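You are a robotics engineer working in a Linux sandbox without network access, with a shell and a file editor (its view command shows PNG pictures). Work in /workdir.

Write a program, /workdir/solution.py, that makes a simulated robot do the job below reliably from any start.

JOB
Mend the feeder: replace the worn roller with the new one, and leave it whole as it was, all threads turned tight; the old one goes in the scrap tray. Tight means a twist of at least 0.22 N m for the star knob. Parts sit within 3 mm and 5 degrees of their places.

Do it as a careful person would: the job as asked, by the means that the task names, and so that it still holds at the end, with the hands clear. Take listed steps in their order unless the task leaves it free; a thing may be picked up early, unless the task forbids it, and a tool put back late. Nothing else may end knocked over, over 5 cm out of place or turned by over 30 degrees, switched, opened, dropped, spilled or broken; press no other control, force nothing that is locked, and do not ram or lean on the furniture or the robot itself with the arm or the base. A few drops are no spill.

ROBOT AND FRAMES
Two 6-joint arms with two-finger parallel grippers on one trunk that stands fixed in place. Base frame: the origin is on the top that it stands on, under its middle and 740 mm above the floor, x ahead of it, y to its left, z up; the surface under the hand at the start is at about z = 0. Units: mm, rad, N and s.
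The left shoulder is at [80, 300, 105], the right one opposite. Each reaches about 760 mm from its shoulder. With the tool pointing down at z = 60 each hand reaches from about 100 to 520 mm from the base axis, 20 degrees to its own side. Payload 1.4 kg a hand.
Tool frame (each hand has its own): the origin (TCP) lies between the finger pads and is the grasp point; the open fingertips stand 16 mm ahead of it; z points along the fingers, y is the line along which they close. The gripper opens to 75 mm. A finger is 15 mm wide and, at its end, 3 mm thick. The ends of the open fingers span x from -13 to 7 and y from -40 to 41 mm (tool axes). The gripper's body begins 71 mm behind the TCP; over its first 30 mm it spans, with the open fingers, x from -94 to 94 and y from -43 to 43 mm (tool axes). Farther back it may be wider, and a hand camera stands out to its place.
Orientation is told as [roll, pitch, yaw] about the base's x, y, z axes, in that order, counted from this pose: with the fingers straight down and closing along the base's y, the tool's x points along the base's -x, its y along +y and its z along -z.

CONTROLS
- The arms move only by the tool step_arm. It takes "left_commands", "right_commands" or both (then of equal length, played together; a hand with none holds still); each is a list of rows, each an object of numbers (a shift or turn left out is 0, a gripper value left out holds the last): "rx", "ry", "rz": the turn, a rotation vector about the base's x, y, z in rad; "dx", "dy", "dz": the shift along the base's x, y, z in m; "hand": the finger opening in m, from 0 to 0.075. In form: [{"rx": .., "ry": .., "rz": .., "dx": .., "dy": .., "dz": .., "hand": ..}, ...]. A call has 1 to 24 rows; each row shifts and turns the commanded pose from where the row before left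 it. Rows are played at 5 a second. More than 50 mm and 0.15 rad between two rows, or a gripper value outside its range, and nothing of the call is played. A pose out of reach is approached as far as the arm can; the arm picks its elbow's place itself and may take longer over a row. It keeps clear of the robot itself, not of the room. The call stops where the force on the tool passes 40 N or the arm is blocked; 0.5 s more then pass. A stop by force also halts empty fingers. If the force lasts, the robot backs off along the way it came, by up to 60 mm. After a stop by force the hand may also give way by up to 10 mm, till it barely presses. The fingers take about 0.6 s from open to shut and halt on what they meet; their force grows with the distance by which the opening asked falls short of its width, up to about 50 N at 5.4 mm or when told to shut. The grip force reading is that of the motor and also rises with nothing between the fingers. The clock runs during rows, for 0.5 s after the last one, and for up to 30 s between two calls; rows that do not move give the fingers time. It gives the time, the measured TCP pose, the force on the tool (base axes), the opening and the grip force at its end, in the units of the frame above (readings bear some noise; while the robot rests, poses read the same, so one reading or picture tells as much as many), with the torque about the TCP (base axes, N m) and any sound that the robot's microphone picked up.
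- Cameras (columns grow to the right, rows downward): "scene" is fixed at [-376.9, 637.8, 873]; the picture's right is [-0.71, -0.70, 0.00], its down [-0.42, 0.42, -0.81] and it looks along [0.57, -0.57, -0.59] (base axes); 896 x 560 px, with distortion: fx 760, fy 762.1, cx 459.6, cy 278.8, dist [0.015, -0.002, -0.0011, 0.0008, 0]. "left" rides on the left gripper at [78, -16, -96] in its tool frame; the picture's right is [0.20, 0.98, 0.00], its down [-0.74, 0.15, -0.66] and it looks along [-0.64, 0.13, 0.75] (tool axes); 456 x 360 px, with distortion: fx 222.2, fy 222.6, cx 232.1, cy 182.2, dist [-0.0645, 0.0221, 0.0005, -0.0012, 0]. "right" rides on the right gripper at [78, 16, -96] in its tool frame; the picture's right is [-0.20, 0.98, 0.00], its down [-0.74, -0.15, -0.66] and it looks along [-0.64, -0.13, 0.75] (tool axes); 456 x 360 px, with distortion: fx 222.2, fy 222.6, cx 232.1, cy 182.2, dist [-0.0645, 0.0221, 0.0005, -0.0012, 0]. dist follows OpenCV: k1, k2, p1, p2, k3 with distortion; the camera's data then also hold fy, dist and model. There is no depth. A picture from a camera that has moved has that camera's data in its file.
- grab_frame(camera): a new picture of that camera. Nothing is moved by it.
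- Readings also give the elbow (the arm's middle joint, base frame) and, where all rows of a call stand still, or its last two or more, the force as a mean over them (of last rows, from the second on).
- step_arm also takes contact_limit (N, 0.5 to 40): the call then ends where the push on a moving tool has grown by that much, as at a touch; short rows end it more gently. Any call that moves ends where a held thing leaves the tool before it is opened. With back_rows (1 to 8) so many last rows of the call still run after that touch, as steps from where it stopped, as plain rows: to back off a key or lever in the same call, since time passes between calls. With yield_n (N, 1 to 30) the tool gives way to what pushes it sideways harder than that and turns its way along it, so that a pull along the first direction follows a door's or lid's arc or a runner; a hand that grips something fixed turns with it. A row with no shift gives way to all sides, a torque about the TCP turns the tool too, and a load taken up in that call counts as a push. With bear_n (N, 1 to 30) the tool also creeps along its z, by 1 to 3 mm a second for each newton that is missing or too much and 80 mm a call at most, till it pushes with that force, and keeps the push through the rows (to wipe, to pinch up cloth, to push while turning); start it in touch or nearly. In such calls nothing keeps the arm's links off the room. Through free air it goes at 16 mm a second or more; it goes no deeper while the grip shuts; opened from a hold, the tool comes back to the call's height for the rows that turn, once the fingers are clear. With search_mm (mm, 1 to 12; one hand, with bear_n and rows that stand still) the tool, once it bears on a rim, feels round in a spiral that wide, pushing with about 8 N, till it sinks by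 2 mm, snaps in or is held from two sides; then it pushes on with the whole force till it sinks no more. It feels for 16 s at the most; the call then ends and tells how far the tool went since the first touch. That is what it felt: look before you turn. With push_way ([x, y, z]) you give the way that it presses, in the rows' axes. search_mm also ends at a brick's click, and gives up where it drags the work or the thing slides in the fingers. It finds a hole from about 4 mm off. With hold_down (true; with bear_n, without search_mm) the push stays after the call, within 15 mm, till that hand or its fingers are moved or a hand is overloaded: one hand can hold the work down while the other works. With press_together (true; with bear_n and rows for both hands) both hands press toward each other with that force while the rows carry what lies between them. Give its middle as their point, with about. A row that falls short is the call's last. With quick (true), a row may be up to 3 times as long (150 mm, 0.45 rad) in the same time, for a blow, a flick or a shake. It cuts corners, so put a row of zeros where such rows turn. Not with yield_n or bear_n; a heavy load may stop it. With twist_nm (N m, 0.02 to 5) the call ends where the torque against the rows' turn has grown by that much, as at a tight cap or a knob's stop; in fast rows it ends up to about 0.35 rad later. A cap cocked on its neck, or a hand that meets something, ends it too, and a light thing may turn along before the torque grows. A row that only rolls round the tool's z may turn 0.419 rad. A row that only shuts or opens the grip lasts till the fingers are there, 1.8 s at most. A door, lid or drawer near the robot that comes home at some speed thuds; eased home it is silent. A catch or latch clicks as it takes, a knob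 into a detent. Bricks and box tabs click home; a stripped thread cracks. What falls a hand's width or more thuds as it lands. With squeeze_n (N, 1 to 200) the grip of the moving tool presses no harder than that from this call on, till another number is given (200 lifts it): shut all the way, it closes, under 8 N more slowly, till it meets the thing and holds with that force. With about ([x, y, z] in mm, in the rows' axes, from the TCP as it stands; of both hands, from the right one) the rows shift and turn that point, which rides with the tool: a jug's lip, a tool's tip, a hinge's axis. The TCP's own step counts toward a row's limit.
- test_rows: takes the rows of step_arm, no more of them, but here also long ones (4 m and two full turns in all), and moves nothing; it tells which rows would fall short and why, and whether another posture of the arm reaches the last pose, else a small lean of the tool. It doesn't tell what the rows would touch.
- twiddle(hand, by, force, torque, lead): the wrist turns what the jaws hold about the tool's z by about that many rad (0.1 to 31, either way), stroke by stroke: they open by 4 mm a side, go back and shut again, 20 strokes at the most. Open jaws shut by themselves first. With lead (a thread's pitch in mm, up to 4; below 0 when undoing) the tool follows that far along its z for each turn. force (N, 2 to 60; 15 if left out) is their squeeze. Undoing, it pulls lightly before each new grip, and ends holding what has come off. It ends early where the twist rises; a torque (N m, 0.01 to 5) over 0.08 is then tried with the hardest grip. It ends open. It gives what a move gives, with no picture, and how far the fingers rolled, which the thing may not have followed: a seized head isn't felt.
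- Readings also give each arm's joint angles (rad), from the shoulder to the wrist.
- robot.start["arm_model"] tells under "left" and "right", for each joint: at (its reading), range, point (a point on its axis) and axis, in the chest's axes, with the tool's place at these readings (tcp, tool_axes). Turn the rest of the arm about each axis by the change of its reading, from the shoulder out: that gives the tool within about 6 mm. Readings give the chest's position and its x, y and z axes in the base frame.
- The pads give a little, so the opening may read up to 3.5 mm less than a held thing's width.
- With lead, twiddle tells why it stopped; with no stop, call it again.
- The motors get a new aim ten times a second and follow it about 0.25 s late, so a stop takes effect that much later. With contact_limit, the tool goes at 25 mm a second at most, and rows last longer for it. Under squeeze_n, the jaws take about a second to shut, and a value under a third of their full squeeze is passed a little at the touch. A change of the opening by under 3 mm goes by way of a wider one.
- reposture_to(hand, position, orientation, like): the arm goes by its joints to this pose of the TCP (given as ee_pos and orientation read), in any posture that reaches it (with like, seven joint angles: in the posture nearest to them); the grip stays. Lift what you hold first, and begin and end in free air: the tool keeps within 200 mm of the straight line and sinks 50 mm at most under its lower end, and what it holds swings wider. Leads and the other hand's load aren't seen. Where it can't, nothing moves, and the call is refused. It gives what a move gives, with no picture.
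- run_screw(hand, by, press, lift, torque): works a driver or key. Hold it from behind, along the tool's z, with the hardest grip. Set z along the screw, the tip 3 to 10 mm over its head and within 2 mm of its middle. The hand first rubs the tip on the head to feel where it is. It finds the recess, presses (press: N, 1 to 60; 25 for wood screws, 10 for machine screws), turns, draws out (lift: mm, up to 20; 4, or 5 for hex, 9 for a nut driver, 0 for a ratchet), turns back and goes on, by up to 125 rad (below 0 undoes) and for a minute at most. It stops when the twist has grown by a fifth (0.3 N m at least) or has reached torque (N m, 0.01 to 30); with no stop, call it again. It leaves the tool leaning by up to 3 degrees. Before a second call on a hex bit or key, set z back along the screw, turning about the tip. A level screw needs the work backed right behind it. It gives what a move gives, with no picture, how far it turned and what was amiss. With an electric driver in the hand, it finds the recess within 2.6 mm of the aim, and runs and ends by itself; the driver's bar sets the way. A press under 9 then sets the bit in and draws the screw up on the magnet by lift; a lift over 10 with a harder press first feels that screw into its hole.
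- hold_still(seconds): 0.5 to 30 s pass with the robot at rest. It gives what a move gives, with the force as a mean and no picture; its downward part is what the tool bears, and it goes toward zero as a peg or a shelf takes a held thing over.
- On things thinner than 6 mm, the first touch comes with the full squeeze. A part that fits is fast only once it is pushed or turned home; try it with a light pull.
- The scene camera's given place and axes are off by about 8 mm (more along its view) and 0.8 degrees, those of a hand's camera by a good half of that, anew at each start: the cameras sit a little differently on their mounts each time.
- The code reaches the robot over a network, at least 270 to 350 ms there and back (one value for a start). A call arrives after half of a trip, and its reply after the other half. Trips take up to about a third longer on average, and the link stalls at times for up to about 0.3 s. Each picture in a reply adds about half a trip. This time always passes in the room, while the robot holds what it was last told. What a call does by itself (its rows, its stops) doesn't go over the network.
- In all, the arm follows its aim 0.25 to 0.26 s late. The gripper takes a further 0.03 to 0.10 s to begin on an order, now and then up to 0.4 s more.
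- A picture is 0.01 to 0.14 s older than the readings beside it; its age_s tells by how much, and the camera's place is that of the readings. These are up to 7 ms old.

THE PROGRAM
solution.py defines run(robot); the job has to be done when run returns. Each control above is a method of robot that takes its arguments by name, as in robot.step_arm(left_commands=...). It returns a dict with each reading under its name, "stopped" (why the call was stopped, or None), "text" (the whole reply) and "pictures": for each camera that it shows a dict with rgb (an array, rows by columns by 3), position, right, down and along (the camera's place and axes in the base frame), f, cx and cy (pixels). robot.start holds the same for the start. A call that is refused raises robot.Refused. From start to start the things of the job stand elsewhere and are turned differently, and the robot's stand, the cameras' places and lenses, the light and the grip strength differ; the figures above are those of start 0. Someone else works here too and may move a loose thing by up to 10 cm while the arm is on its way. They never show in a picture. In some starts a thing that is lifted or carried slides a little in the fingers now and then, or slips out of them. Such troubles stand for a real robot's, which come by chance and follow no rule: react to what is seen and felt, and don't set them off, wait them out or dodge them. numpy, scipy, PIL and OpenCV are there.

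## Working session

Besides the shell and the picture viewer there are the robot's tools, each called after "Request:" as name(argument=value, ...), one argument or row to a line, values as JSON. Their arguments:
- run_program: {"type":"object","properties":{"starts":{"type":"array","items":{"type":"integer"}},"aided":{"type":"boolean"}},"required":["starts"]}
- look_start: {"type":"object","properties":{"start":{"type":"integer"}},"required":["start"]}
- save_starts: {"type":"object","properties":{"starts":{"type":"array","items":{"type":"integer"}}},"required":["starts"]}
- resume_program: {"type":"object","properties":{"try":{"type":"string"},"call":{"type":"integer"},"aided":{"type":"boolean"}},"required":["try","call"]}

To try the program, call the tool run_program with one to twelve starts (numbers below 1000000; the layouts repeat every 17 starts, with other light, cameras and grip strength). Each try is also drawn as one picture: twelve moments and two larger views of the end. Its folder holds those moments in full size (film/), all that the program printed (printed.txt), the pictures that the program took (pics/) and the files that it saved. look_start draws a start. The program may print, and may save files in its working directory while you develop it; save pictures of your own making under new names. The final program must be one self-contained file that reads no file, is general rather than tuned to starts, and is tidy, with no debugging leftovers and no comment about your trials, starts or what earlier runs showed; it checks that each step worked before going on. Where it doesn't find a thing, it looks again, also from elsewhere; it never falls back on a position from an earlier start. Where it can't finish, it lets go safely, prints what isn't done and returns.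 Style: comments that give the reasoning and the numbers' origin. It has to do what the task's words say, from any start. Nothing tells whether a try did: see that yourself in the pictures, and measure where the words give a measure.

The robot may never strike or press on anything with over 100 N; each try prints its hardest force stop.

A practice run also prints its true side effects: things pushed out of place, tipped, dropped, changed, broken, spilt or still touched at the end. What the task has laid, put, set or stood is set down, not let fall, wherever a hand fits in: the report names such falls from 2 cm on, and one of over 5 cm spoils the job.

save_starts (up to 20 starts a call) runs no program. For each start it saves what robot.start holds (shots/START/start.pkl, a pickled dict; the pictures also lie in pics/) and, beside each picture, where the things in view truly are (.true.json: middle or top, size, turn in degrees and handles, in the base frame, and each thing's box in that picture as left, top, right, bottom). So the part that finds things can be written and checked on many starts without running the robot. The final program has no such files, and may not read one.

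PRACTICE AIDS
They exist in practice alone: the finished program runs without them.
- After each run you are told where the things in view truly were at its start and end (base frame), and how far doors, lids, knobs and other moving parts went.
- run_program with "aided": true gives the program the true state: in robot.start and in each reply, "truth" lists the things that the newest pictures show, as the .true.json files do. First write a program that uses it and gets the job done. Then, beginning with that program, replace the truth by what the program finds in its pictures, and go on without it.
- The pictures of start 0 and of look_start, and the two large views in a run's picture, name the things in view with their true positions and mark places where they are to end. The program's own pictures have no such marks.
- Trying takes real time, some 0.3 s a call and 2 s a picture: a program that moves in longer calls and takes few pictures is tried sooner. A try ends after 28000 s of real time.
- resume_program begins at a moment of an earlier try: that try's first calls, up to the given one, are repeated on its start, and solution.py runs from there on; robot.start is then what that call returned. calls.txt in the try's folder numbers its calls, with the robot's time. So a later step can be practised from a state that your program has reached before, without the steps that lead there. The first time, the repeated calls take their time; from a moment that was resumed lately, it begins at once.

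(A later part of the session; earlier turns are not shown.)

```bash
cd /workdir/dev/parts; cat 40_fit.py 45_find.py
```

```text
# ---------------------------------------------------------------- fitting shapes to pictures

def cast(view, items, pixels):
    """For each pixel the distance to what it sees, and that solid's number in the list of
    (item, solid) pairs that is returned with them; -1 stands for the bench."""
    rays = unit(view.rays(pixels)) @ view.T[:3, :3].T
    origin = view.T[:3, 3]
    depth = np.where(rays[:, 2] < 0, -origin[2] / np.minimum(rays[:, 2], -1e-6), 1e6)
    seen, pairs = np.full(len(pixels), -1), []
    for item in items:
        local_origin, local_rays = apply(inv(item.T), origin), rays @ item.T[:3, :3]
        for solid in item.solids:
            distance = solid.hit(local_origin, local_rays)
            nearer = distance < depth
            depth[nearer], seen[nearer] = distance[nearer], len(pairs)
            pairs.append((item, solid))
    return depth, seen, pairs


def outline(view, item, solid, step):
    """Points (base frame) along a solid's silhouette, with their pixels and outward normals."""
    local = apply(inv(view.T) @ item.T, solid.points)
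    if local[:, 2].min() < 5:
        return None
    flat = local[:, :2] / local[:, 2:]
    a = cv2.convexHull(flat.astype(np.float32), returnPoints=False)[:, 0]
    b = np.roll(a, -1)
    lengths = np.linalg.norm(flat[b] - flat[a], axis=1) * view.K[0, 0] + 1e-9
    ends = np.r_[0, np.cumsum(lengths)]
    count = int(np.clip(ends[-1] / step, 10, 600))
    along = (np.arange(count) + 0.5) * ends[-1] / count
    k = np.searchsorted(ends, along) - 1
    a, b, share = a[k], b[k], (along - ends[k]) / lengths[k]
    share = share * local[a, 2] / (share * local[a, 2] + (1 - share) * local[b, 2])   # undoes the perspective
    run = solid.points[b] - solid.points[a]
    points = apply(item.T, solid.points[a] + share[:, None] * run)
    pixels = view.project(points)
    tangent = unit(view.project(points + 0.1 * unit(run) @ item.T[:3, :3].T) - pixels)
    keep = view.inside(pixels, 4)
    return points[keep], pixels[keep], np.column_stack([tangent[:, 1], -tangent[:, 0]])[keep]


def contrast(inner, outer):
    """The change of colour to expect from one material to another. Brightness counts only at
    black and white things: on the others it is mostly shading."""
    low, high, a, b = np.array(MATERIALS[outer][:4]) - np.array(MATERIALS[inner][:4])
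    telling = {inner, outer} & {"black", "white"} and not {inner, outer} & {"blue", "worn", "brass", "red"}
    return np.array([0.35 * np.clip((low + high) / 2, -1, 1) if telling else 0.0, a, b])


def visible_edges(view, targets, items, step):
    """The stretches of the targets' outlines that nothing hides and that part two colours."""
    found = [(item, solid, outline(view, item, solid, step)) for item in targets for solid in item.solids]
    found = [entry for entry in found if entry[2] is not None and len(entry[2][0])]
    if not found:
        return None
    points, pixels, normals = (np.vstack([entry[2][k] for entry in found]) for k in range(3))
    depth, seen, pairs = cast(view, items, np.vstack([pixels + k * normals for k in (-0.8, 0.8, 3.0)]))
    depth, seen = depth.reshape(3, -1), seen.reshape(3, -1)
    own = np.concatenate([[pairs.index((item, solid))] * len(line[0]) for item, solid, line in found])
    names = list(MATERIALS)
    kind = np.array([names.index(solid.material) for _, solid in pairs] + [names.index("bench")])
    of_hand = np.array([item.name == "hand" for item, _ in pairs] + [False])
    table = np.array([[contrast(inner, outer) for outer in names] for inner in names])
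    change = table[kind[own], kind[seen[1]]]
    keep = ((seen[0] == own) & (depth[1] > depth[0] - 6) & (kind[seen[1]] == kind[seen[2]]) & ~of_hand[seen[2]]
            & (np.linalg.norm(change, axis=1) > 0.13))
    return (points[keep], pixels[keep], normals[keep], change[keep], own[keep]) if keep.sum() >= 6 else None


def find_edges(view, pixels, normals, change, reach):
    """How far out along each normal the expected edge lies (px), and whether there is one."""
    steps = np.arange(-reach - 2, reach + 2.01, 0.5)
    lines = pixels[:, None] + steps[None, :, None] * normals[:, None]
    side = np.column_stack([-normals[:, 1], normals[:, 0]])[:, None]
    both = np.dstack([view.rgb.astype(np.float32)]), view.colour
    rgb, colour = ((sample(image, lines - side) + sample(image, lines) + sample(image, lines + side)) / 3
                   for image in both)
    slope = rgb[:, 4:-2] - rgb[:, 2:-4]
    grey = slope.mean(2)
    slope = np.sqrt(grey ** 2 + 3 * ((slope - grey[..., None]) ** 2).sum(2))   # hue counts more than shading
    across = (colour[:, 7:-1] + colour[:, 8:] - colour[:, 1:-7] - colour[:, :-8]) * [0.175, 0.5, 0.5]
    agree = np.clip((across * change[:, None]).sum(2) / (change ** 2).sum(1)[:, None], 0, 0.8)
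    before, here, after, steps = slope[:, :-2], slope[:, 1:-1], slope[:, 2:], steps[4:-4]
    score = agree * np.sqrt(np.minimum(here, 40)) * np.exp(-0.5 * (steps / reach) ** 2)
    score[(here < before) | (here < after) | (here < 3) | (agree < 0.25)] = 0
    best = np.arange(len(pixels)), score.argmax(1)
    bend = np.minimum(before[best] - 2 * here[best] + after[best], -1e-6)
    return steps[best[1]] + 0.25 * (before[best] - after[best]) / bend, score[best] > 0


def twist_pose(twist, pivot):
    """The motion that shifts by twist[:3] and turns by twist[3:] about the pivot."""
    R = rot(twist[3:])
    return pose(R, pivot + twist[:3] - R @ pivot)


def twist_of(motion, pivot):
    return np.r_[apply(motion, pivot) - pivot, rotvec(motion[:3, :3])]


class Fit:
    """What a picture tells of a pose: the share of the outline that was found in it, how many
    points that are, and the information (inverse covariance) on a twist about the pivot."""
    share, count, info = 0.0, 0, np.zeros((6, 6))


def align(view, targets, items, pivot, spread, reaches, start=None, camera=False, step=3.0):
    """Moves the targets (or, with camera, the camera and the items named "hand" or "held") till
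    their outlines lie on the picture's edges. spread is the covariance of that motion as a twist
    about the pivot, and start the twist by which they have been moved already."""
    fit, prior = Fit(), np.linalg.inv(spread)
    done = np.eye(4) if start is None else twist_pose(start, pivot)
    for reach in reaches:
        edges = visible_edges(view, targets, items, step)
        if edges is None:
            return Fit()
        points, pixels, normals, change, own = edges
        offset, found = find_edges(view, pixels, normals, change, reach)
        rates = np.empty((len(points), 6))
        for k in range(6):
            nudge = np.eye(6)[k] * (0.05 if k < 3 else 5e-4)
            moved = view.project(apply(twist_pose(-nudge if camera else nudge, pivot), points))
            rates[:, k] = ((moved - pixels) * normals).sum(1) / nudge[k]
        # Edges are found to 0.3 px, but some ten neighbours share an error, so each counts as 1 px.
        so_far, twist = twist_of(done, pivot), np.zeros(6)
        for scale in np.geomspace(max(reach, 1.0), max(0.5, reach / 5), 6):
            weight = found / (1 + ((offset - rates @ twist) / scale) ** 2)
            info = rates.T @ (rates * weight[:, None])
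            twist = np.linalg.solve(info + prior, rates.T @ (weight * offset) - prior @ so_far)
        motion = twist_pose(twist, pivot)
        done = motion @ done
        if camera:
            view.T = motion @ view.T
        for item in items:
            if item.name in ("hand", "held") if camera else item in targets:
                item.T = motion @ item.T
        good = found & (np.abs(offset - rates @ twist) < 1.0)
        fit.share, fit.count, fit.info = good.mean(), int(good.sum()), info
        fit.edges = pixels + offset[:, None] * normals, good, own
    return fit


def likeness_map(view, material, hidden, cell):
    """How much each cell of the picture speaks for (over 0) or against a material."""
    value = likeness(view.colour, material).astype(np.float32)
    value = cv2.resize(value, (view.width // cell, view.height // cell), interpolation=cv2.INTER_AREA)
    return np.where(hidden, 0, np.minimum(value, 0.6) - 0.2).astype(np.float32)


def cells(view, cell, border=0):
    rows, columns = view.height // cell + 2 * border, view.width // cell + 2 * border
    grid = np.stack(np.meshgrid(np.arange(columns), np.arange(rows)), -1)
    return ((grid - border + 0.5) * cell - 0.5).reshape(-1, 2), (rows, columns)


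def rough_turn(view, targets, items, span, cell=4):
    """The turn of a hand's camera (base axes), within span px, that best lays the targets' colours
    on the picture's. From afar a wrong place of the camera looks the same as a turn."""
    border = int(np.ceil(span / cell))
    pixels, shape = cells(view, cell)
    _, seen, _ = cast(view, [item for item in items if item.name in ("hand", "held")], pixels)
    hidden = (seen >= 0).reshape(shape)
    pixels, shape = cells(view, cell, border)
    _, seen, pairs = cast(view, [item for item in items if item.name not in ("hand", "held")], pixels)
    worth = {"blue": 2.0, "green": 1.0, "black": 1.5, "alu": 0.7, "white": 1.5, "worn": 2.0}
    layers = {m: np.array([item in targets and solid.material == m for item, solid in pairs] + [False])[seen]
              .reshape(shape) * np.float32(w) for m, w in worth.items()}
    around = cv2.dilate((sum(layers.values()) > 0).astype(np.uint8), np.ones((7, 7), np.uint8))
    layers["bench"] = (around * (seen < 0).reshape(shape)).astype(np.float32) * 0.7
    maps = {m: likeness_map(view, m, hidden, cell) for m in layers}
    centre = (view.K[:2, 2] + 0.5) / cell - 0.5 + border
    best = (-np.inf, None)
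    for roll in np.radians([0, -3, 3, -6, 6]):
        warp = cv2.getRotationMatrix2D(tuple(centre), np.degrees(roll), 1.0)
        score = sum(cv2.matchTemplate(cv2.warpAffine(layers[m], warp, shape[::-1]), maps[m], cv2.TM_CCORR)
                    for m in layers)
        _, top, _, at = cv2.minMaxLoc(score)
        if top > best[0]:
            best = top, (np.array(at) - border) * cell, roll, warp
    # The turn that carries the layers' pixels to where they were found, fitted over those pixels.
    _, shift, roll, warp = best
    was = pixels[(around > 0).ravel()][::7]
    if len(was) < 3:
        return np.zeros(3)
    now = ((((was + 0.5) / cell - 0.5 + border) @ warp[:, :2].T + warp[:, 2]) - border + 0.5) * cell - 0.5 - shift
    turn = Rotation.align_vectors(unit(view.rays(was)), unit(view.rays(now)))[0].as_rotvec()
    return view.T[:3, :3] @ turn


def fit_mount(shots, mount, mirrored):
    """The camera's pose in the tool frame, from the fingers' outlines in pictures at known openings.
    The given mount is some 5 mm off, which would go straight into every grip."""
    flip = np.array([1, -1 if mirrored else 1, 1])

    def lines(width):
        points, runs, sides = [], [], []
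        for side, line in FINGER_LINES.items():
            for k, count in enumerate((12, 7, 2, 4, 14)[:5 if width > 60 else 3]):
                share = (np.arange(count) + 0.5) / count * (0.8 if k == 4 else 0.86) + (0 if k == 4 else 0.07)
                points.append(line[k] + [0, side * width / 2, 0] + share[:, None] * (line[k + 1] - line[k]))
                runs += [unit(line[k + 1] - line[k])] * count
                sides += [-side * flip[1]] * count
        return np.vstack(points) * flip, np.array(runs) * flip, np.array(sides)

    prior = np.diag([1 / 4.0 ** 2] * 3 + [1 / 0.004 ** 2] * 3)
    total, share = np.zeros(6), 0.0
    for reach in (22, 16, 10, 6, 4, 3, 2):
        rates, offsets = [], []
        for view, width in shots:
            points, runs, sides = lines(width)
            at = lambda twist: view.pixels(apply(inv(twist_pose(twist, mount[:3, 3]) @ mount), points))
            pixels = at(total)
            tangent = unit(view.pixels(apply(inv(twist_pose(total, mount[:3, 3]) @ mount), points + 0.1 * runs)) - pixels)
            normals = np.column_stack([tangent[:, 1], -tangent[:, 0]]) * sides[:, None]
            offset, found = find_edges(view, pixels, normals, np.tile([0.3, 0.03, -0.03], (len(points), 1)), reach)
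            nudges = np.diag([0.05] * 3 + [5e-4] * 3)
            rates.append(np.column_stack([((at(total + n) - pixels) * normals).sum(1) / n.sum() for n in nudges])[found])
            offsets.append(offset[found])
        rates, offsets, twist = np.vstack(rates), np.concatenate(offsets), np.zeros(6)
        for scale in np.geomspace(reach, max(0.4, reach / 5), 6):
            weight = 2 / (1 + ((offsets - rates @ twist) / scale) ** 2)
            twist = np.linalg.solve(rates.T @ (rates * weight[:, None]) + prior,
                                    rates.T @ (weight * offsets) - prior @ total)
        total = total + twist
        share = (np.abs(offsets - rates @ twist) < 1).sum() / sum(len(lines(width)[0]) for _, width in shots)
    return twist_pose(total, mount[:3, 3]) @ mount, share

# ---------------------------------------------------------------- finding things by colour and shape

def suits(colour, material):
    """From 0 to 1; full where a colour is within one and a half spreads of the material's."""
    return np.minimum(likeness(colour, material) / 0.3, 1).astype(np.float32)


def materials_seen(view, items, pixels):
    """For each pixel the material that it should show ("" for the bench), and the height of that point."""
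    depth, seen, pairs = cast(view, items, pixels)
    height = view.T[2, 3] + depth * (unit(view.rays(pixels)) @ view.T[2, :3])
    return np.array([solid.material for _, solid in pairs] + [""])[seen], height


def widen(mask, by):
    return cv2.dilate(mask.astype(np.uint8), cv2.getStructuringElement(cv2.MORPH_ELLIPSE, (2 * by + 1,) * 2)) > 0


def patches(view, kind, others, level):
    """Places on the bench where the picture shows a patch of the kind's colour that is about large
    enough, and that none of the known things accounts for."""
    pixels, shape = cells(view, 2)
    coarse, coarse_shape = cells(view, 6)
    known = (materials_seen(view, others, coarse)[0] == kind.material).reshape(coarse_shape)
    known = cv2.resize(widen(known, 1).astype(np.uint8), shape[::-1], interpolation=cv2.INTER_NEAREST)
    places = view.on_level(pixels, level + kind.middle[2]).reshape(shape + (3,))
    near = (np.abs(places[..., 0] - 280) < 380) & (np.abs(places[..., 1]) < 800)
    mask = (suits(sample(view.colour, pixels), kind.material).reshape(shape) > 0.5) & (known == 0) & near
    count, labels = cv2.connectedComponents(cv2.morphologyEx(mask.astype(np.uint8), cv2.MORPH_OPEN, np.ones((2, 2))))
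    area = (2 * np.linalg.norm(places - view.T[:3, 3], axis=2) / view.K[0, 0]) ** 2
    sums = [np.bincount(labels.ravel(), (area * value).ravel(), count)[1:] for value in (1, *places.transpose(2, 0, 1))]
    share = sums[0] / np.prod(np.sort(kind.size)[1:])
    order = [k for k in np.argsort(np.abs(np.log(share))) if 0.06 < share[k] < 6]
    return [np.array([sums[1][k], sums[2][k], 0]) / sums[0][k] + level * UP for k in order]


class Patch:
    """The picture laid flat around a place, at a kind's mid height, to be compared with its shape."""

    def __init__(self, view, kind, others, place, span):
        self.view, self.kind, self.place = view, kind, place
        self.cell = np.clip(kind.size.max() / 28, 1.2, 4.5)
        centre = place + kind.middle
        slant = np.linalg.norm((view.T[:3, 3] - centre)[:2]) / max(view.T[2, 3] - centre[2], 1)
        self.half = int((np.hypot(*kind.size[:2]) / 2 + kind.size[2] * min(slant, 2) * 0.7) / self.cell) + 6
        self.free = int(span / self.cell)
        steps = np.arange(-self.half - self.free, self.half + self.free + 1) * self.cell
        points = centre + np.dstack([*np.meshgrid(steps, steps), np.zeros((len(steps),) * 2)])
        self.pixels = view.project(points)
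        shape, flat = self.pixels.shape[:2], self.pixels.reshape(-1, 2)
        known, height = (a.reshape(shape) for a in materials_seen(view, others, flat))
        hidden = (known != "") & ((height > centre[2] + kind.size[2] / 2) | (known == kind.material))
        self.shown = view.inside(self.pixels) & ~widen(hidden, 2)
        colour = sample(view.colour, self.pixels)
        self.suits = {m: suits(colour, m) for m in {solid.material for solid in kind.solids}}
        self.suits[""] = np.where(known != "", 1 - self.suits[kind.material], suits(colour, "bench"))

    def compare(self, lying):
        """Slides the shape over the picture. Gives the best score and pose, and there the share of the
        shape that is in sight and how much of that, and of a rim around it, has the right colour."""
        size, free = 2 * self.half + 1, self.free
        pixels = self.pixels[free:free + size, free:free + size].reshape(-1, 2)
        seen = materials_seen(self.view, [Item("", self.kind.solids, shifted(lying, self.place))], pixels)[0]
        seen = seen.reshape(size, size)
        layers = {m: seen == m for m in self.suits}
        layers[""] = widen(seen != "", 5) & ~widen(seen != "", 1)
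        score = sum(cv2.matchTemplate((self.suits[m] - 0.45) * self.shown, layer.astype(np.float32), cv2.TM_CCORR)
                    for m, layer in layers.items())
        _, top, _, (column, row) = cv2.minMaxLoc(score)
        window = np.s_[row:row + size, column:column + size]
        shown = self.shown[window]
        right = sum(self.suits[m][window] * layer for m, layer in layers.items())
        inside, rim = shown & (seen != ""), shown & layers[""]
        sight = inside.sum() / max((seen != "").sum(), 1)
        match = right[inside].mean() * right[rim].mean() if inside.any() and rim.any() else 0.0
        return top, shifted(lying, self.place + [(column - free) * self.cell, (row - free) * self.cell, 0]), sight, match


def refine(view, item, others, reaches=(6, 4, 3, 2), shift=5.0, rise=1.0, turn=0.15):
    """Fits a thing that rests on a level to the picture's edges."""
    spread = np.diag(np.array([shift, shift, rise, 0.002, 0.002, turn]) ** 2)
    pivot = apply(item.T, corners(item.solids)).mean(0)
    return align(view, [item], others + [item], pivot, spread, reaches, step=2.0)


def judge(view, kind, T, others):
    """For a thing that should be at T: the share of it in sight, and how well the colours bear it out."""
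    place = np.r_[apply(T, kind.middle)[:2], apply(T, kind.skin)[:, 2].min()]
    return Patch(view, kind, others, place, 0).compare(shifted(T, -place))[2:]


def find(view, kind, others, levels=(0.0,), least=0.4):
    """The pose of a thing of this kind that rests on one of the levels, or None."""
    best, size = (least, None), kind.size.max()
    for level in levels:
        for place in patches(view, kind, others, level)[:5]:
            patch = Patch(view, kind, others, place, 0.6 * size)
            step = np.clip(24 / size, 0.12, 0.3)      # the ends are then 6 mm off at the most
            _, T, sight, match = max((patch.compare(lying) for lying in kind.lying(step)), key=lambda found: found[0])
            if sight < 0.25 or match < 0.6 * least:
                continue
            item = Item("", kind.solids, T)
            refine(view, item, others, (10, 6, 4, 3, 2), rise=0.5)
            for T in (item.T, T):
                sight, match = judge(view, kind, T, others)
                if sight > 0.25 and match > best[0]:
                    best = match + 0.05, T
    return best[1]
```

```bash
cd /workdir/dev/parts; cat 50_arm.py 60_bench.py
```

```text
# ---------------------------------------------------------------- one arm

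class Trouble(Exception):
    """A step that did not work."""


class Arm:
    """Moves one arm in true coordinates. Its readings are off by degrees, mostly through offsets in
    the wrist's joints; a Kalman filter learns these from pictures of the feeder."""

    # Spread of the filter's unknowns: joints 1 and 4 to 6 (rad), shift (mm) and tilt (rad) of the
    # arm's foot, shift and turn of the tool, sag of joints 2 to 4, and a rest that holds only nearby.
    SPREAD = np.array([0.015, 0.035, 0.03, 0.055] + [16, 16, 1.5] + [0.012] * 2 + [0.8] * 3 + [0.004] * 3
                      + [0.005] * 3 + [0.8] * 3 + [0.004] * 3)

    # How far each joint's friction lets it trail the command (rad), measured on small moves.
    PLAY = np.array([2.5, 8.5, 7.5, 3.3, 3, 3.3]) / 1000

    def __init__(self, link, side):
        self.link, self.side = link, side
        start = link.reading
        self.chain = Chain(start["arm_model"][side], np.array(start["chest position"]))
        self.foot = self.chain.points[0] * [1, 1, 0]
        self.mount = inv(self.read()) @ View(start["pictures"][side]).given
        self.start_rates = self.chain.rates(self.chain.rest)[:3, 3:]
        self.errors, self.doubt = np.zeros(len(self.SPREAD)), np.diag(self.SPREAD ** 2)
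        self.last_fix = self.read()
        self.aim, self.slack = self.read(), np.zeros(6)
        self.held, self.closed_to = None, None
        self.in_hand = self.taken_as = self.settled_as = None      # its pose in the tool: now, at first, since it last slid
        self.calibrated = False

    def get(self, name):
        return self.link.reading[f"{self.side}_{name}"]

    def read(self):
        return pose(Rotation.from_euler("xyz", self.get("orientation")).as_matrix() @ TOOL_DOWN, self.get("ee_pos"))

    def joints(self):
        return np.array(self.get("joint angles"))[self.chain.used]

    def width(self):
        return self.get("width")

    # -- from readings to the truth and back

    def nearness(self, T):
        shift, turn = gap(self.last_fix, T)
        return np.exp(-(np.linalg.norm(shift) + 100 * np.linalg.norm(turn)) / 80)

    def error_rates(self, q, nearness):
        """How each unknown shifts and turns the tool (a twist about the TCP) at joint angles q."""
        T, points, axes = self.chain.forward(q)
        J, tcp, none = self.chain.jacobian(T, points, axes), T[:3, 3], np.zeros((3, 3))
        wrist = J[:, 3:] - np.vstack([self.start_rates, none])     # the TCP reads right in the start pose
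        tilt = np.vstack([np.cross(np.eye(3)[:2], tcp - points[0]).T, np.eye(3)[:, :2]])
        masses = [(points[1] + points[2]) / 2, (points[2] + points[3]) / 2, (points[5] + tcp) / 2]
        sag = [J[:, k] * sum(np.cross(m - points[k], -UP) @ axes[k] for m in masses[k - 1:]) / 400 for k in (1, 2, 3)]
        return np.column_stack([J[:, 0], wrist, np.eye(6)[:, :3], tilt, np.vstack([T[:3, :3], none]),
                                np.vstack([none, T[:3, :3]]), *sag, np.eye(6) * nearness])

    def true(self):
        return self.as_true(self.read(), self.joints())

    def as_read(self, T):
        """What the arm will read when the tool is truly at T."""
        guess, q = T, None
        for _ in range(2):
            q = self.chain.solve(guess, q)
            twist = self.error_rates(self.joints() if q is None else q, self.nearness(guess)) @ self.errors
            guess = pose(rot(-twist[3:]) @ T[:3, :3], T[:3, 3] - twist[:3])
        return guess

    def as_true(self, T, q):
        return twist_pose(self.error_rates(q, self.nearness(T)) @ self.errors, T[:3, 3]) @ T

    def settle_doubt(self):
        """Lets the nearby rest fade by the way gone since the last fix; returns the rates here."""
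        keep = np.r_[np.ones(len(self.errors) - 6), np.full(6, self.nearness(self.read()))]
        self.errors = self.errors * keep
        self.doubt = self.doubt * np.outer(keep, keep) + np.diag((1 - keep ** 2) * self.SPREAD ** 2)
        self.doubt[-6:, -6:] += np.diag([0.3] * 3 + [0.001] * 3) ** 2
        self.last_fix = self.read()
        return self.error_rates(self.joints(), 1.0)

    def learn(self, rates, twist, info):
        """Takes in that a picture, with this information, moved the tool by this twist from true()."""
        before = rates @ self.doubt @ rates.T
        self.errors = self.errors + self.doubt @ rates.T @ np.linalg.solve(before, twist)
        gain = self.doubt @ rates.T @ np.linalg.solve(np.eye(6) + info @ before, info)
        self.doubt = self.doubt - gain @ rates @ self.doubt
        self.doubt = (self.doubt + self.doubt.T) / 2

    def doubt_feeder(self, T, turn):
        """Allows for a feeder that is turned from T by about this much: to the arm, that is a turn of
        its first joint and a shift of its foot."""
        way = np.zeros(len(self.errors))
        way[0], way[4:6] = self.chain.axes[0, 2], np.cross(UP, self.foot - T[:3, 3])[:2]
        self.doubt = self.doubt + turn ** 2 * np.outer(way, way)

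    def shed_error(self):
        """Drops the errors of the first joint and the foot's place, which are truly the feeder's, and
        gives the motion that this makes of all that the arm has measured."""
        error = twist_pose(np.r_[self.errors[4:6], 0, self.chain.axes[0] * self.errors[0]], self.foot)
        self.errors[[0, 4, 5]] = 0
        return inv(error)

    # -- reach

    def heading(self, place):
        return np.arctan2(place[1] - self.foot[1], place[0] - self.foot[0])

    def distance(self, place):
        return np.linalg.norm((np.asarray(place) - self.foot)[..., :2], axis=-1)

    def around(self, heading, distance, z):
        return self.foot + [distance * np.cos(heading), distance * np.sin(heading), z]

    def reaches(self, T, room=0.04, spare=0.0):
        """Whether a true pose is in reach (with a spare lean), with room left for later corrections."""
        return self.chain.room(self.chain.solve(self.leaned(self.as_read(T), spare))) > room

    def leaned(self, T, angle, pivot=None):
        """The pose with the fingers leaned away from the arm's foot, which gains reach and height.
        It turns about the pivot (tool frame), or about the TCP."""
        axis = np.cross(unit((T[:3, 3] - self.foot) * [1, 1, 0]), UP)
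        return twist_pose(np.r_[0, 0, 0, axis * angle], T[:3, 3] if pivot is None else apply(T, pivot)) @ T

    def least_lean(self, T, room=0.02, pivot=None, most=0.7):
        """The least outward lean at which a pose (as read) leaves each joint this much room, with
        the joint angles there; (inf, None) where no lean up to the most helps."""
        low, high = 0.0, np.inf
        for angle in [a for a in (0.0, 0.05, 0.15, 0.3, 0.5) if a < most] + [most]:
            q = self.chain.solve(self.leaned(T, angle, pivot))
            if self.chain.room(q) >= room:
                high = angle
                break
            low = angle
        if high > most:
            return np.inf, None
        while high - low > 0.008:
            middle = (low + high) / 2
            trial = self.chain.solve(self.leaned(T, middle, pivot), q)
            low, high, q = (low, middle, trial) if self.chain.room(trial) >= room else (middle, high, q)
        return high, q

    # -- moving

    def play(self, rows, **options):
        """Plays rows of (shift in mm, turn, opening in mm or None)."""
        commands = []
        for shift, turn, width in rows:
            commands.append(dict(zip(("dx", "dy", "dz", "rx", "ry", "rz"), map(float, np.r_[shift / 1000, turn]))))
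            if width is not None:
                commands[-1]["hand"] = float(np.clip(width, 0, 75)) / 1000
        for first in range(0, len(commands), 24):
            reply = self.link.call("step_arm", **{f"{self.side}_commands": commands[first:first + 24]}, **options)
            if reply["stopped"] or "out of reach" in reply["text"]:
                self.slack, self.aim = np.zeros(6), self.read()      # the command now lies where the tool is
                return False
        return True

    def drive(self, steps, **options):
        """Goes on from the last command through steps of (pose as read, opening), a row each where
        the row limits allow. Each joint is led by its play in the way that it moves."""
        pivot = self.in_hand[:3, 3] if self.held else None
        longest = 3.0 if options.get("quick") else 1.0
        aim, slack, rows = self.aim, self.slack, []
        command = twist_pose(self.chain.rates(self.joints()) @ slack, aim[:3, 3]) @ aim
        before = self.chain.solve(aim, self.joints())
        for aim, width in steps:
            lean, q = self.least_lean(aim, pivot=pivot)
            if q is None:
                raise Trouble(f"the {self.side} arm cannot reach {np.round(aim[:3, 3])}")
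            aim = self.leaned(aim, lean, pivot)
            moved = q - (q if before is None else before)
            slack, before = np.where(np.abs(moved) > 0.0015, np.sign(moved) * self.PLAY, slack), q
            goal = twist_pose(self.chain.rates(q) @ slack, aim[:3, 3]) @ aim
            shift, turn = gap(command, goal)
            count = int(np.ceil(max(np.linalg.norm(shift) / 48, np.linalg.norm(turn) / 0.146, 1e-6) / longest))
            rows += [(shift / count, turn / count, width)] * count
            command = goal
        self.aim, self.slack = aim, slack
        return self.play(rows, **options)

    def anchor(self):
        """In free air the tool is where it has been told to be: this takes up sag and load."""
        self.aim = self.read()

    def line(self, start, goal, pace):
        """Steps along a straight line between two poses (as read), at most pace mm each."""
        shift, turn = gap(start, goal)
        count = int(np.ceil(max(np.linalg.norm(shift) / pace, np.linalg.norm(turn) / 0.12, 1e-6)))
        return [(pose(rot(turn * k / count) @ start[:3, :3], start[:3, 3] + shift * k / count), None)
                for k in range(1, count + 1)]

    def move(self, T, pace=20.0, **options):
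        """Straight to a true pose, from free air."""
        self.anchor()
        return self.press(T, pace, **options)

    def press(self, T, pace=5.0, **options):
        """The same from the last command, so that the way that a contact holds back is not added again."""
        return self.drive(self.line(self.aim, self.as_read(T), pace), **options)

    def grip(self, width, **options):
        return self.play([(np.zeros(3), np.zeros(3), width)], **options)

    def hold(self, part, in_hand):
        self.held, self.closed_to, part.state = part, self.width(), "held"
        self.in_hand = self.taken_as = self.settled_as = in_hand

    def items(self, T=None):
        """The gripper and what it holds, as they stand now or with the tool at T."""
        T = self.true() if T is None else T
        held = [Item("held", self.held.solids, T @ self.in_hand)] if self.held else []
        return gripper_items(T, self.width()) + held


class Link:
    """The robot, with its newest reading and the bench's colour in each camera."""

    def __init__(self, robot):
        self.robot, self.reading, self.bench = robot, robot.start, {}

    def call(self, control, **arguments):
        try:
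            reply = getattr(self.robot, control)(**arguments)
        except self.robot.Refused as refusal:
            raise Trouble(f"{control} was refused: {refusal}") from None
        if "left_ee_pos" in reply:
            self.reading = reply
        return reply

    def view(self, camera, picture=None):
        view = View(picture or self.call("grab_frame", camera=camera)["pictures"][camera])
        raw = log_colour(view.rgb)
        bench = bench_colour(view, raw)
        if bench is not None:
            self.bench[camera] = bench
        view.colour = (raw - self.bench.get(camera, np.array([4.8, 0.18, -0.23]))).astype(np.float32)
        return view


# ---------------------------------------------------------------- what stands where

class Part(Item):
    """A thing of the job. Its state is "seated" (on the feeder), "loose" (at rest at T), "held" or
    "lost". entry is the height of its underside at which it meets its shaft or stud."""

    def __init__(self, name, kind, seat=None, entry=None):
        super().__init__(name, kind.solids, seat)
        self.kind, self.seat, self.entry = kind, seat, entry
        self.state = "lost" if seat is None else "seated"

    def middle(self):
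        return apply(self.T, self.kind.middle)


class Bench:
    """The known things, and maps of the bench top: where it has been seen bare, and how high things are."""

    CELL, CORNER = 3.0, np.array([-150.0, -810.0])
    GRID = np.dstack([*np.meshgrid(np.arange(300) * CELL - 150, np.arange(540) * CELL - 810), np.zeros((540, 300))])

    def __init__(self, feet):
        # The arms' feet and the post between them, 45 mm in radius, with some room around them.
        self.robot = np.min([np.linalg.norm(self.GRID - at, axis=2) for at in feet + [np.zeros(3)]], axis=0) < 55
        self.frame, self.bar, self.rollers, self.collars, self.knobs, self.parts = None, None, [], [], [], []
        self.bare = np.zeros(self.GRID.shape[:2], bool)
        self.met = []      # tool poses on the way to which the hand met something

    def set_feeder(self, T):
        """Takes the feeder to stand at T, whole."""
        self.frame = Item("feeder", FRAME, T)
        self.rollers = [Part("roller", ROLLER, T @ seat, SHAFT_TOP) for seat in ROLLER_SEATS]
        self.collars = [Part("collar", COLLAR, T @ seat, SHAFT_TOP) for seat in COLLAR_SEATS]
        self.bar = Part("bar", BAR, T @ BAR_SEATS[0], STUD_TOP)
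        self.knobs = [Part(f"{side} knob", KNOB, T @ seat, STUD_TOP) for side, seat in zip(("right", "left"), KNOB_SEATS)]
        self.parts = self.rollers + self.collars + [self.bar] + self.knobs

    def things(self, but=None):
        present = [part for part in self.parts if part.state in ("seated", "loose") and part is not but]
        return present + ([self.frame] if self.frame else [])

    def landmarks(self):
        """What the cameras take their bearings from: the feeder's parts whose outline is exact."""
        return [self.frame] + [p for p in self.parts if p.state == "seated" and p.kind in (ROLLER, BAR)]

    def at(self, chart, points):
        index = np.rint((points[..., :2] - self.CORNER) / self.CELL).astype(int)
        return chart[np.clip(index[..., 1], 0, chart.shape[0] - 1), np.clip(index[..., 0], 0, chart.shape[1] - 1)]

    def note(self, view, items, close):
        """Marks the bench as bare where a picture shows it so. A close picture also takes the mark
        back where it shows something, 12 mm wide or more, that none of the items accounts for."""
        pixels = view.project(self.GRID)
        shown = view.inside(pixels) & ((self.GRID - view.T[:3, 3]) @ view.T[:3, 2] > 50)
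        plain = np.zeros(shown.shape, np.float32)
        plain[shown] = suits(sample(view.colour, pixels[shown]), "bench")
        coarse, shape = cells(view, 6)
        covered = widen((cast(view, items, coarse)[1] >= 0).reshape(shape), 1)
        shown[shown] = sample(covered.astype(np.float32), (pixels[shown] + 0.5) / 6 - 0.5) < 0.3
        self.bare |= shown & (cv2.medianBlur(plain, 5) > 0.4)
        if close:
            strange = shown & (plain < 0.03) & (np.linalg.norm(self.GRID - view.T[:3, 3], axis=2) < 300)
            self.bare &= cv2.morphologyEx(strange.astype(np.uint8), cv2.MORPH_OPEN, np.ones((4, 4))) == 0

    def behind(self):
        """The far side of the feeder, where the leaflet stands."""
        return apply(inv(self.frame.T), self.GRID)[..., 0] > 50

    def heights(self, but=None, margin=3.0):
        top = np.zeros(self.bare.shape, np.float32)
        shapes = [apply(item.T, solid.points) for item in self.things(but) for solid in item.solids]
        for points in sorted(shapes, key=lambda points: points[:, 2].max()):
            outline_cells = cv2.convexHull(np.rint((points[:, :2] - self.CORNER) / self.CELL).astype(np.int32))
            cv2.fillConvexPoly(top, outline_cells, float(points[:, 2].max()))
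        if self.frame:
            # Whatever hides the bench on the far side is taken to rise as steeply as a leaflet on its stand.
            unknown = self.behind() & ~self.bare & (top == 0)
            top = np.maximum(top, 2 * self.CELL * cv2.distanceTransform(unknown.astype(np.uint8), cv2.DIST_L2, 3) - 30)
        size = 2 * int(round(margin / self.CELL)) + 1
        return np.where(self.robot, 500, cv2.dilate(top, cv2.getStructuringElement(cv2.MORPH_ELLIPSE, (size, size))))

    def clearance(self, heights, points):
        return (points[:, 2] - self.at(heights, points)).min()

    def elbow_room(self, part):
        """For each cell, how far it is to the nearest place that is not free for the part."""
        free = self.bare & (self.heights(part, 0) == 0)
        return self.CELL * cv2.distanceTransform(free.astype(np.uint8), cv2.DIST_L2, 5)

    def fits(self, room, kind, places, yaw, gap=28.0):
        """Whether a part may stand at the places, with a gap around it for the open fingers."""
        half = (kind.size[0] - kind.size[1]) / 2
        spine = np.linspace(-half, half, 13)[:, None] * [np.cos(yaw), np.sin(yaw), 0]
        return self.at(room, places[..., None, :] + spine).min(-1) >= kind.size[1] / 2 + gap

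    def spots(self, part, arms):
        """Free places (place, yaw) for a part within easy reach of the arms, the nearest first."""
        room, places = self.elbow_room(part), self.GRID[::5, ::5][~self.behind()[::5, ::5]]
        far = np.array([arm.distance(places) for arm in arms])
        keep = (far.min(0) > 170) & (far.max(0) < 430)
        for met in self.met:
            keep &= np.linalg.norm((places - met[:3, 3])[:, :2], axis=1) > 45
        places, far = places[keep], far.max(0)[keep]
        cost = np.linalg.norm((places - part.middle())[:, :2], axis=1) + 1.5 * np.maximum(far - 330, 0)
        found = []
        for turn in np.radians([0, 30, -30, 60, -60, 90]) if part.kind is BAR else [0.0]:
            yaw = yaw_of(part.T) + turn
            fitting = np.flatnonzero(self.fits(room, part.kind, places, yaw))
            found += [(cost[k] + 100 * abs(turn), places[k], yaw) for k in fitting]
        chosen = []
        for _, place, yaw in sorted(found, key=lambda entry: entry[0]):
            if all(np.linalg.norm(place - other) > 40 or yaw != turned_to for other, turned_to in chosen):
                chosen.append((place, yaw))
                if len(chosen) == 12:
                    break
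        return chosen

    def route(self, arm, goal, width):
        """Steps that lead straight up, around the arm's foot and to a place above the goal, no higher
        than it takes to clear everything by 12 mm. A loose roller may stand anywhere, unseen."""
        start, heights = arm.true(), np.maximum(self.heights(margin=12), ROLLER.size[2])
        body = gripper_skin(max(arm.width(), width or 0))
        pivot = arm.in_hand[:3, 3] if arm.held else None
        if arm.held:
            body = np.vstack([body, apply(arm.in_hand, arm.held.kind.skin)])
        ends, tilts = [], []
        for T in (start, goal):
            heading = arm.heading(T[:3, 3])
            ends.append([heading, arm.distance(T[:3, 3]), T[2, 3], wrap(yaw_of(T) - heading)])
            tilts.append(rot(-yaw_of(T) * UP) @ T[:3, :3])
        change, tilt = np.subtract(ends[1], ends[0]), rotvec(tilts[1] @ tilts[0].T)
        way = np.hypot(change[0] * max(ends[0][1], ends[1][1]), change[1])
        count = int(max(way / 28, (abs(change[0] + change[3]) + np.linalg.norm(tilt)) / 0.135)) + 1
        path = []
        for share in np.linspace(0, 1, count + 1):
            heading, distance, z, roll = ends[0] + share * change
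            T = pose(rot((heading + roll) * UP) @ rot(share * tilt) @ tilts[0], arm.around(heading, distance, z))
            for _ in range(8):
                lean = arm.least_lean(arm.as_read(T), pivot=pivot)[0]
                if lean == np.inf:
                    return None
                lack = 12 - self.clearance(heights, apply(arm.leaned(T, lean, pivot), body))
                if lack < 2:
                    break
                # What is too high to get over is the robot itself, and that is passed farther out.
                T = shifted(T, lack * UP if lack < 150 else arm.around(heading, 12, 0) - arm.foot)
            path.append(T)
        levels = np.array([T[2, 3] for T in path])
        path = [arm.as_read(shifted(T, (levels[max(k - 1, 0):k + 2].max() - T[2, 3]) * UP)) for k, T in enumerate(path)]
        # The tool trails its command, so it waits a row at the top before it goes sideways.
        return arm.line(arm.read(), path[0], 20) + [(T, width) for T in path]
```

```bash
cd /workdir/dev/parts; cat 70_scout.py
```

```text
# ---------------------------------------------------------------- moving about and looking

class Scout:
    """Both arms and all cameras. Places count from the feeder: each camera is fitted to its outline."""

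    def __init__(self, robot):
        self.link = Link(robot)
        self.arms = [Arm(self.link, side) for side in ("left", "right")]
        self.bench = Bench([arm.foot for arm in self.arms])
        self.first_views = {name: self.link.view(name, picture) for name, picture in robot.start["pictures"].items()}
        self.scene_shift = np.zeros(3)
        self.working = None

    # -- moving

    def travel(self, arm, goal, width=None):
        """Goes to a place above the goal. One arm works at a time; the other waits off to its side."""
        if self.working not in (None, arm):
            self.rest(self.working)
        self.working = arm
        steps = self.bench.route(arm, goal, width)
        if steps is None:
            raise Trouble(f"the {arm.side} hand has no clear way to {np.round(goal[:3, 3])}")
        arm.anchor()
        if not arm.drive(steps):
            raise Trouble(f"the {arm.side} hand was stopped on its way")

    def rest(self, arm):
        heading = np.sign(arm.foot[1])
        self.travel(arm, tool_pose(arm.around(heading, 220, 175), heading))
        self.working = None

    def gaze(self, arm, place, swing=0.0):
        """Puts the hand's camera where it sees a place in the part of its picture that the fingers leave free."""
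        heading, distance = arm.heading(place), arm.distance(place)
        radius = np.clip(distance - 30, 170, 350)
        lean = np.clip(np.arctan2(distance - radius - 30, 240), 0, 0.6)
        self.travel(arm, arm.leaned(tool_pose(arm.around(heading, radius, 175), heading + swing), lean),
                    None if arm.held else 75)

    # -- pictures

    def scene(self, view=None):
        view = view or self.link.view("scene")
        view.T = shifted(view.given, self.scene_shift)
        return view

    def look(self, arm, rough=False):
        """A picture from the hand, which also corrects what is known of the hand and of its load.
        view.fixed tells whether the feeder was made out in it."""
        view = self.link.view(arm.side)
        if arm.held:
            self.check_grip(arm)
        view.fixed = self.take_bearings(arm, view, rough)
        if arm.held:
            self.fit_held(arm, view)
        if arm.calibrated:
            self.bench.note(view, self.bench.things() + arm.items(), close=True)
        return view

    def take_bearings(self, arm, view, rough):
        rates = arm.settle_doubt()
        tool, spread, landmarks = arm.true(), rates @ arm.doubt @ rates.T, self.bench.landmarks()
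        pivot, start = tool[:3, 3], np.zeros(6)

        def place_camera(twist):
            view.T = twist_pose(twist, pivot) @ tool @ arm.mount
            return self.bench.things() + arm.items(view.T @ inv(arm.mount))

        for _ in range(2 if rough else 0):
            # The apparent turn is shared out between a shift and a turn by how doubtful each of them is.
            turn = rough_turn(view, landmarks, place_camera(start), 80)
            sight = self.bench.frame.T[:3, 3] + 50 * UP - view.T[:3, 3]
            across = np.cross(sight, np.eye(3)).T / (sight @ sight)
            effect = np.hstack([across, np.eye(3) + across @ np.cross(np.eye(3), view.T[:3, 3] - pivot).T])
            start = start + spread @ effect.T @ np.linalg.solve(effect @ spread @ effect.T, turn)
        for reaches in [(10, 8, 6, 4, 3, 2, 2)] if rough else [(5, 3, 2, 2), (10, 7, 5, 3, 2, 2)]:
            fit = align(view, landmarks, place_camera(start), pivot, spread, reaches, start, camera=True)
            fixed = fit.share > 0.55 and fit.count > 30
            if fixed:
                arm.learn(rates, twist_of(view.T @ inv(tool @ arm.mount), pivot), fit.info)
            if fixed or fit.count < 10:
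                break
        view.T = arm.true() @ arm.mount
        return fixed

    def check_grip(self, arm):
        """The jaws are told to shut, so they close on whatever leaves them."""
        part = arm.held
        part.T = arm.true() @ arm.in_hand
        if arm.width() < arm.closed_to - 6:
            arm.held, part.state = None, "lost"
            raise Trouble(f"the {part.name} slipped out of the fingers")

    def fit_held(self, arm, view):
        """Finds how the part lies in the fingers. It can slide in the pads' plane and turn in it."""
        tool, part = arm.true(), arm.held
        others = self.bench.things() + gripper_items(tool, arm.width())
        axes = np.kron(np.eye(2), tool[:3, :3])

        def fitted(start, spread, reaches):
            item = Item("held", part.solids, tool @ twist_pose(start, GRIP_POINT) @ arm.settled_as)
            spread = axes @ np.diag(np.square(spread)) @ axes.T
            fit = align(view, [item], others + [item], apply(tool, GRIP_POINT), spread, reaches, step=1.5)
            return fit.share, inv(tool) @ item.T

        # The distance from the camera shows only in the outline's size, which glints falsify by 1 %. So
        # the part is kept near where it was, unless the picture plainly says that it has slid.
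        share, in_hand = fitted(np.zeros(6), [0.8, 0.4, 0.45, 0.002, 0.008, 0.01], (6, 4, 3, 2, 2))
        moved = np.linalg.norm(apply(in_hand, part.kind.middle) - apply(arm.settled_as, part.kind.middle))
        if share < 0.6 or moved > 2.2:
            tries = [(fitted(np.array([x, 0, z, 0, turn, 0]), [3, 0.4, 3, 0.002, 0.03, 0.01], (8, 6, 4, 3, 2, 2)), turn)
                     for x in (-6, 0, 6) for z in (0, 6) for turn in (-0.2, 0, 0.2)]
            (slid_share, slid), _ = max(tries, key=lambda found: found[0][0] - 0.5 * abs(found[1]))
            if slid_share > (share if moved > 2.2 else max(share + 0.2, 0.6)):
                share, in_hand, arm.settled_as = slid_share, slid, slid
        view.held_share = share
        arm.in_hand, part.T = in_hand, tool @ in_hand

    # -- getting to know the place

    def find_feeder(self):
        """Looks for the feeder, and sends the arms to their sides. The scene camera sees it unless an arm
        hides it; a match of 0.15 lets the arm cover half of it, and the hand's camera checks it later."""
        def spotted(view):
            T = find(view, FEEDER, [], least=0.15)
            if T is not None:
                self.bench.set_feeder(upright(T[:3, 3] * [1, 1, 0], yaw_of(T)))
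            return T is not None

        for arm in self.arms:
            arm.move(shifted(arm.true(), 55 * UP))      # the hands start lower than the knobs
            self.rest(arm)
        if spotted(self.scene()) or spotted(self.first_views["scene"]):
            return
        for arm in self.arms:
            for heading in np.radians([0, -35, -70]) * np.sign(arm.foot[1]):
                self.gaze(arm, arm.around(heading, 320, 0))
                view = self.link.view(arm.side)
                view.T = arm.true() @ arm.mount
                if spotted(view):
                    return
        raise Trouble("the feeder was not found")

    def calibrate(self, arm):
        """Fits the hand's camera to its fingers, then the arm's errors to the feeder, seen from three sides."""
        shots = [(self.first_views[arm.side], 75.0)]
        for swing in (0.0, 0.8, -0.8):
            for width in (30, 75):
                arm.grip(width)
                shots.append((self.link.view(arm.side), arm.width()))
            mount, share = fit_mount(shots, arm.mount, arm.side == "right")
            if share > 0.5:
                break
            self.gaze(arm, self.bench.frame.T[:3, 3], swing)      # another background for the black fingers
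        arm.mount, views = mount, []
        for y, swing in ((0, 0.0), (70, 0.8), (-70, -0.8), (-70, 0.4), (70, -0.4), (0, 0.0)):
            self.gaze(arm, apply(self.bench.frame.T, [0, y, 0]), swing)
            view = self.look(arm, rough=len(views) < 1)
            views += [view] if view.fixed else []
            if len(views) == 3:
                break
        if not views:
            raise Trouble(f"the {arm.side} hand's camera does not make out the feeder")
        arm.calibrated = True
        return views

    # -- the loose things

    def sighted(self, part, view, hand=()):
        """Whether a picture shows the part, wherever it has got to; if so, it is loose there."""
        T = find(view, part.kind, self.bench.things(part) + list(hand))
        if T is None:
            return False
        if part.kind is BAR and part.T is not None and T[:3, 0] @ part.T[:3, 0] < 0:
            T = T @ upright((0, 0, 0), np.pi)
        part.T, part.state = T, "loose"
        return True

    def search(self, part):
        """Looks for a part with the working hand, the scene camera and then both hands all over the bench."""
        arm = self.working
        if arm and self.sighted(part, self.look(arm), arm.items()) or self.sighted(part, self.scene()):
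            return
        last = self.bench.frame.T[:3, 3] if part.T is None else part.T[:3, 3]
        stations = [(arm, arm.around(heading, distance, 0)) for arm in self.arms
                    for heading in np.radians([-75, -50, -25, 0, 25, 50, 75]) for distance in (210, 400)]
        stations.sort(key=lambda station: np.linalg.norm(station[1] - last) + 150 * (station[0] is not self.working))
        for count, (arm, place) in enumerate(stations):
            if not arm.calibrated:
                self.calibrate(arm)
            self.gaze(arm, place)
            if self.sighted(part, self.look(arm), arm.items()) or count % 4 == 3 and self.sighted(part, self.scene()):
                return
        raise Trouble(f"the {part.name} was not found")

    def track(self, part, view, arm):
        """Corrects a loose part's place by a close picture. False if it is not about where it was."""
        others = self.bench.things(part) + arm.items()
        trial = Item(part.name, part.solids, part.T)
        refine(view, trial, others, (10, 7, 5, 3, 2, 2))
        sight, match = judge(view, part.kind, trial.T, others)
        if sight > 0.15 and match > 0.4:
            part.T = trial.T
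            return True
        if not self.sighted(part, view, arm.items()):
            part.state = "lost"
        return False
```

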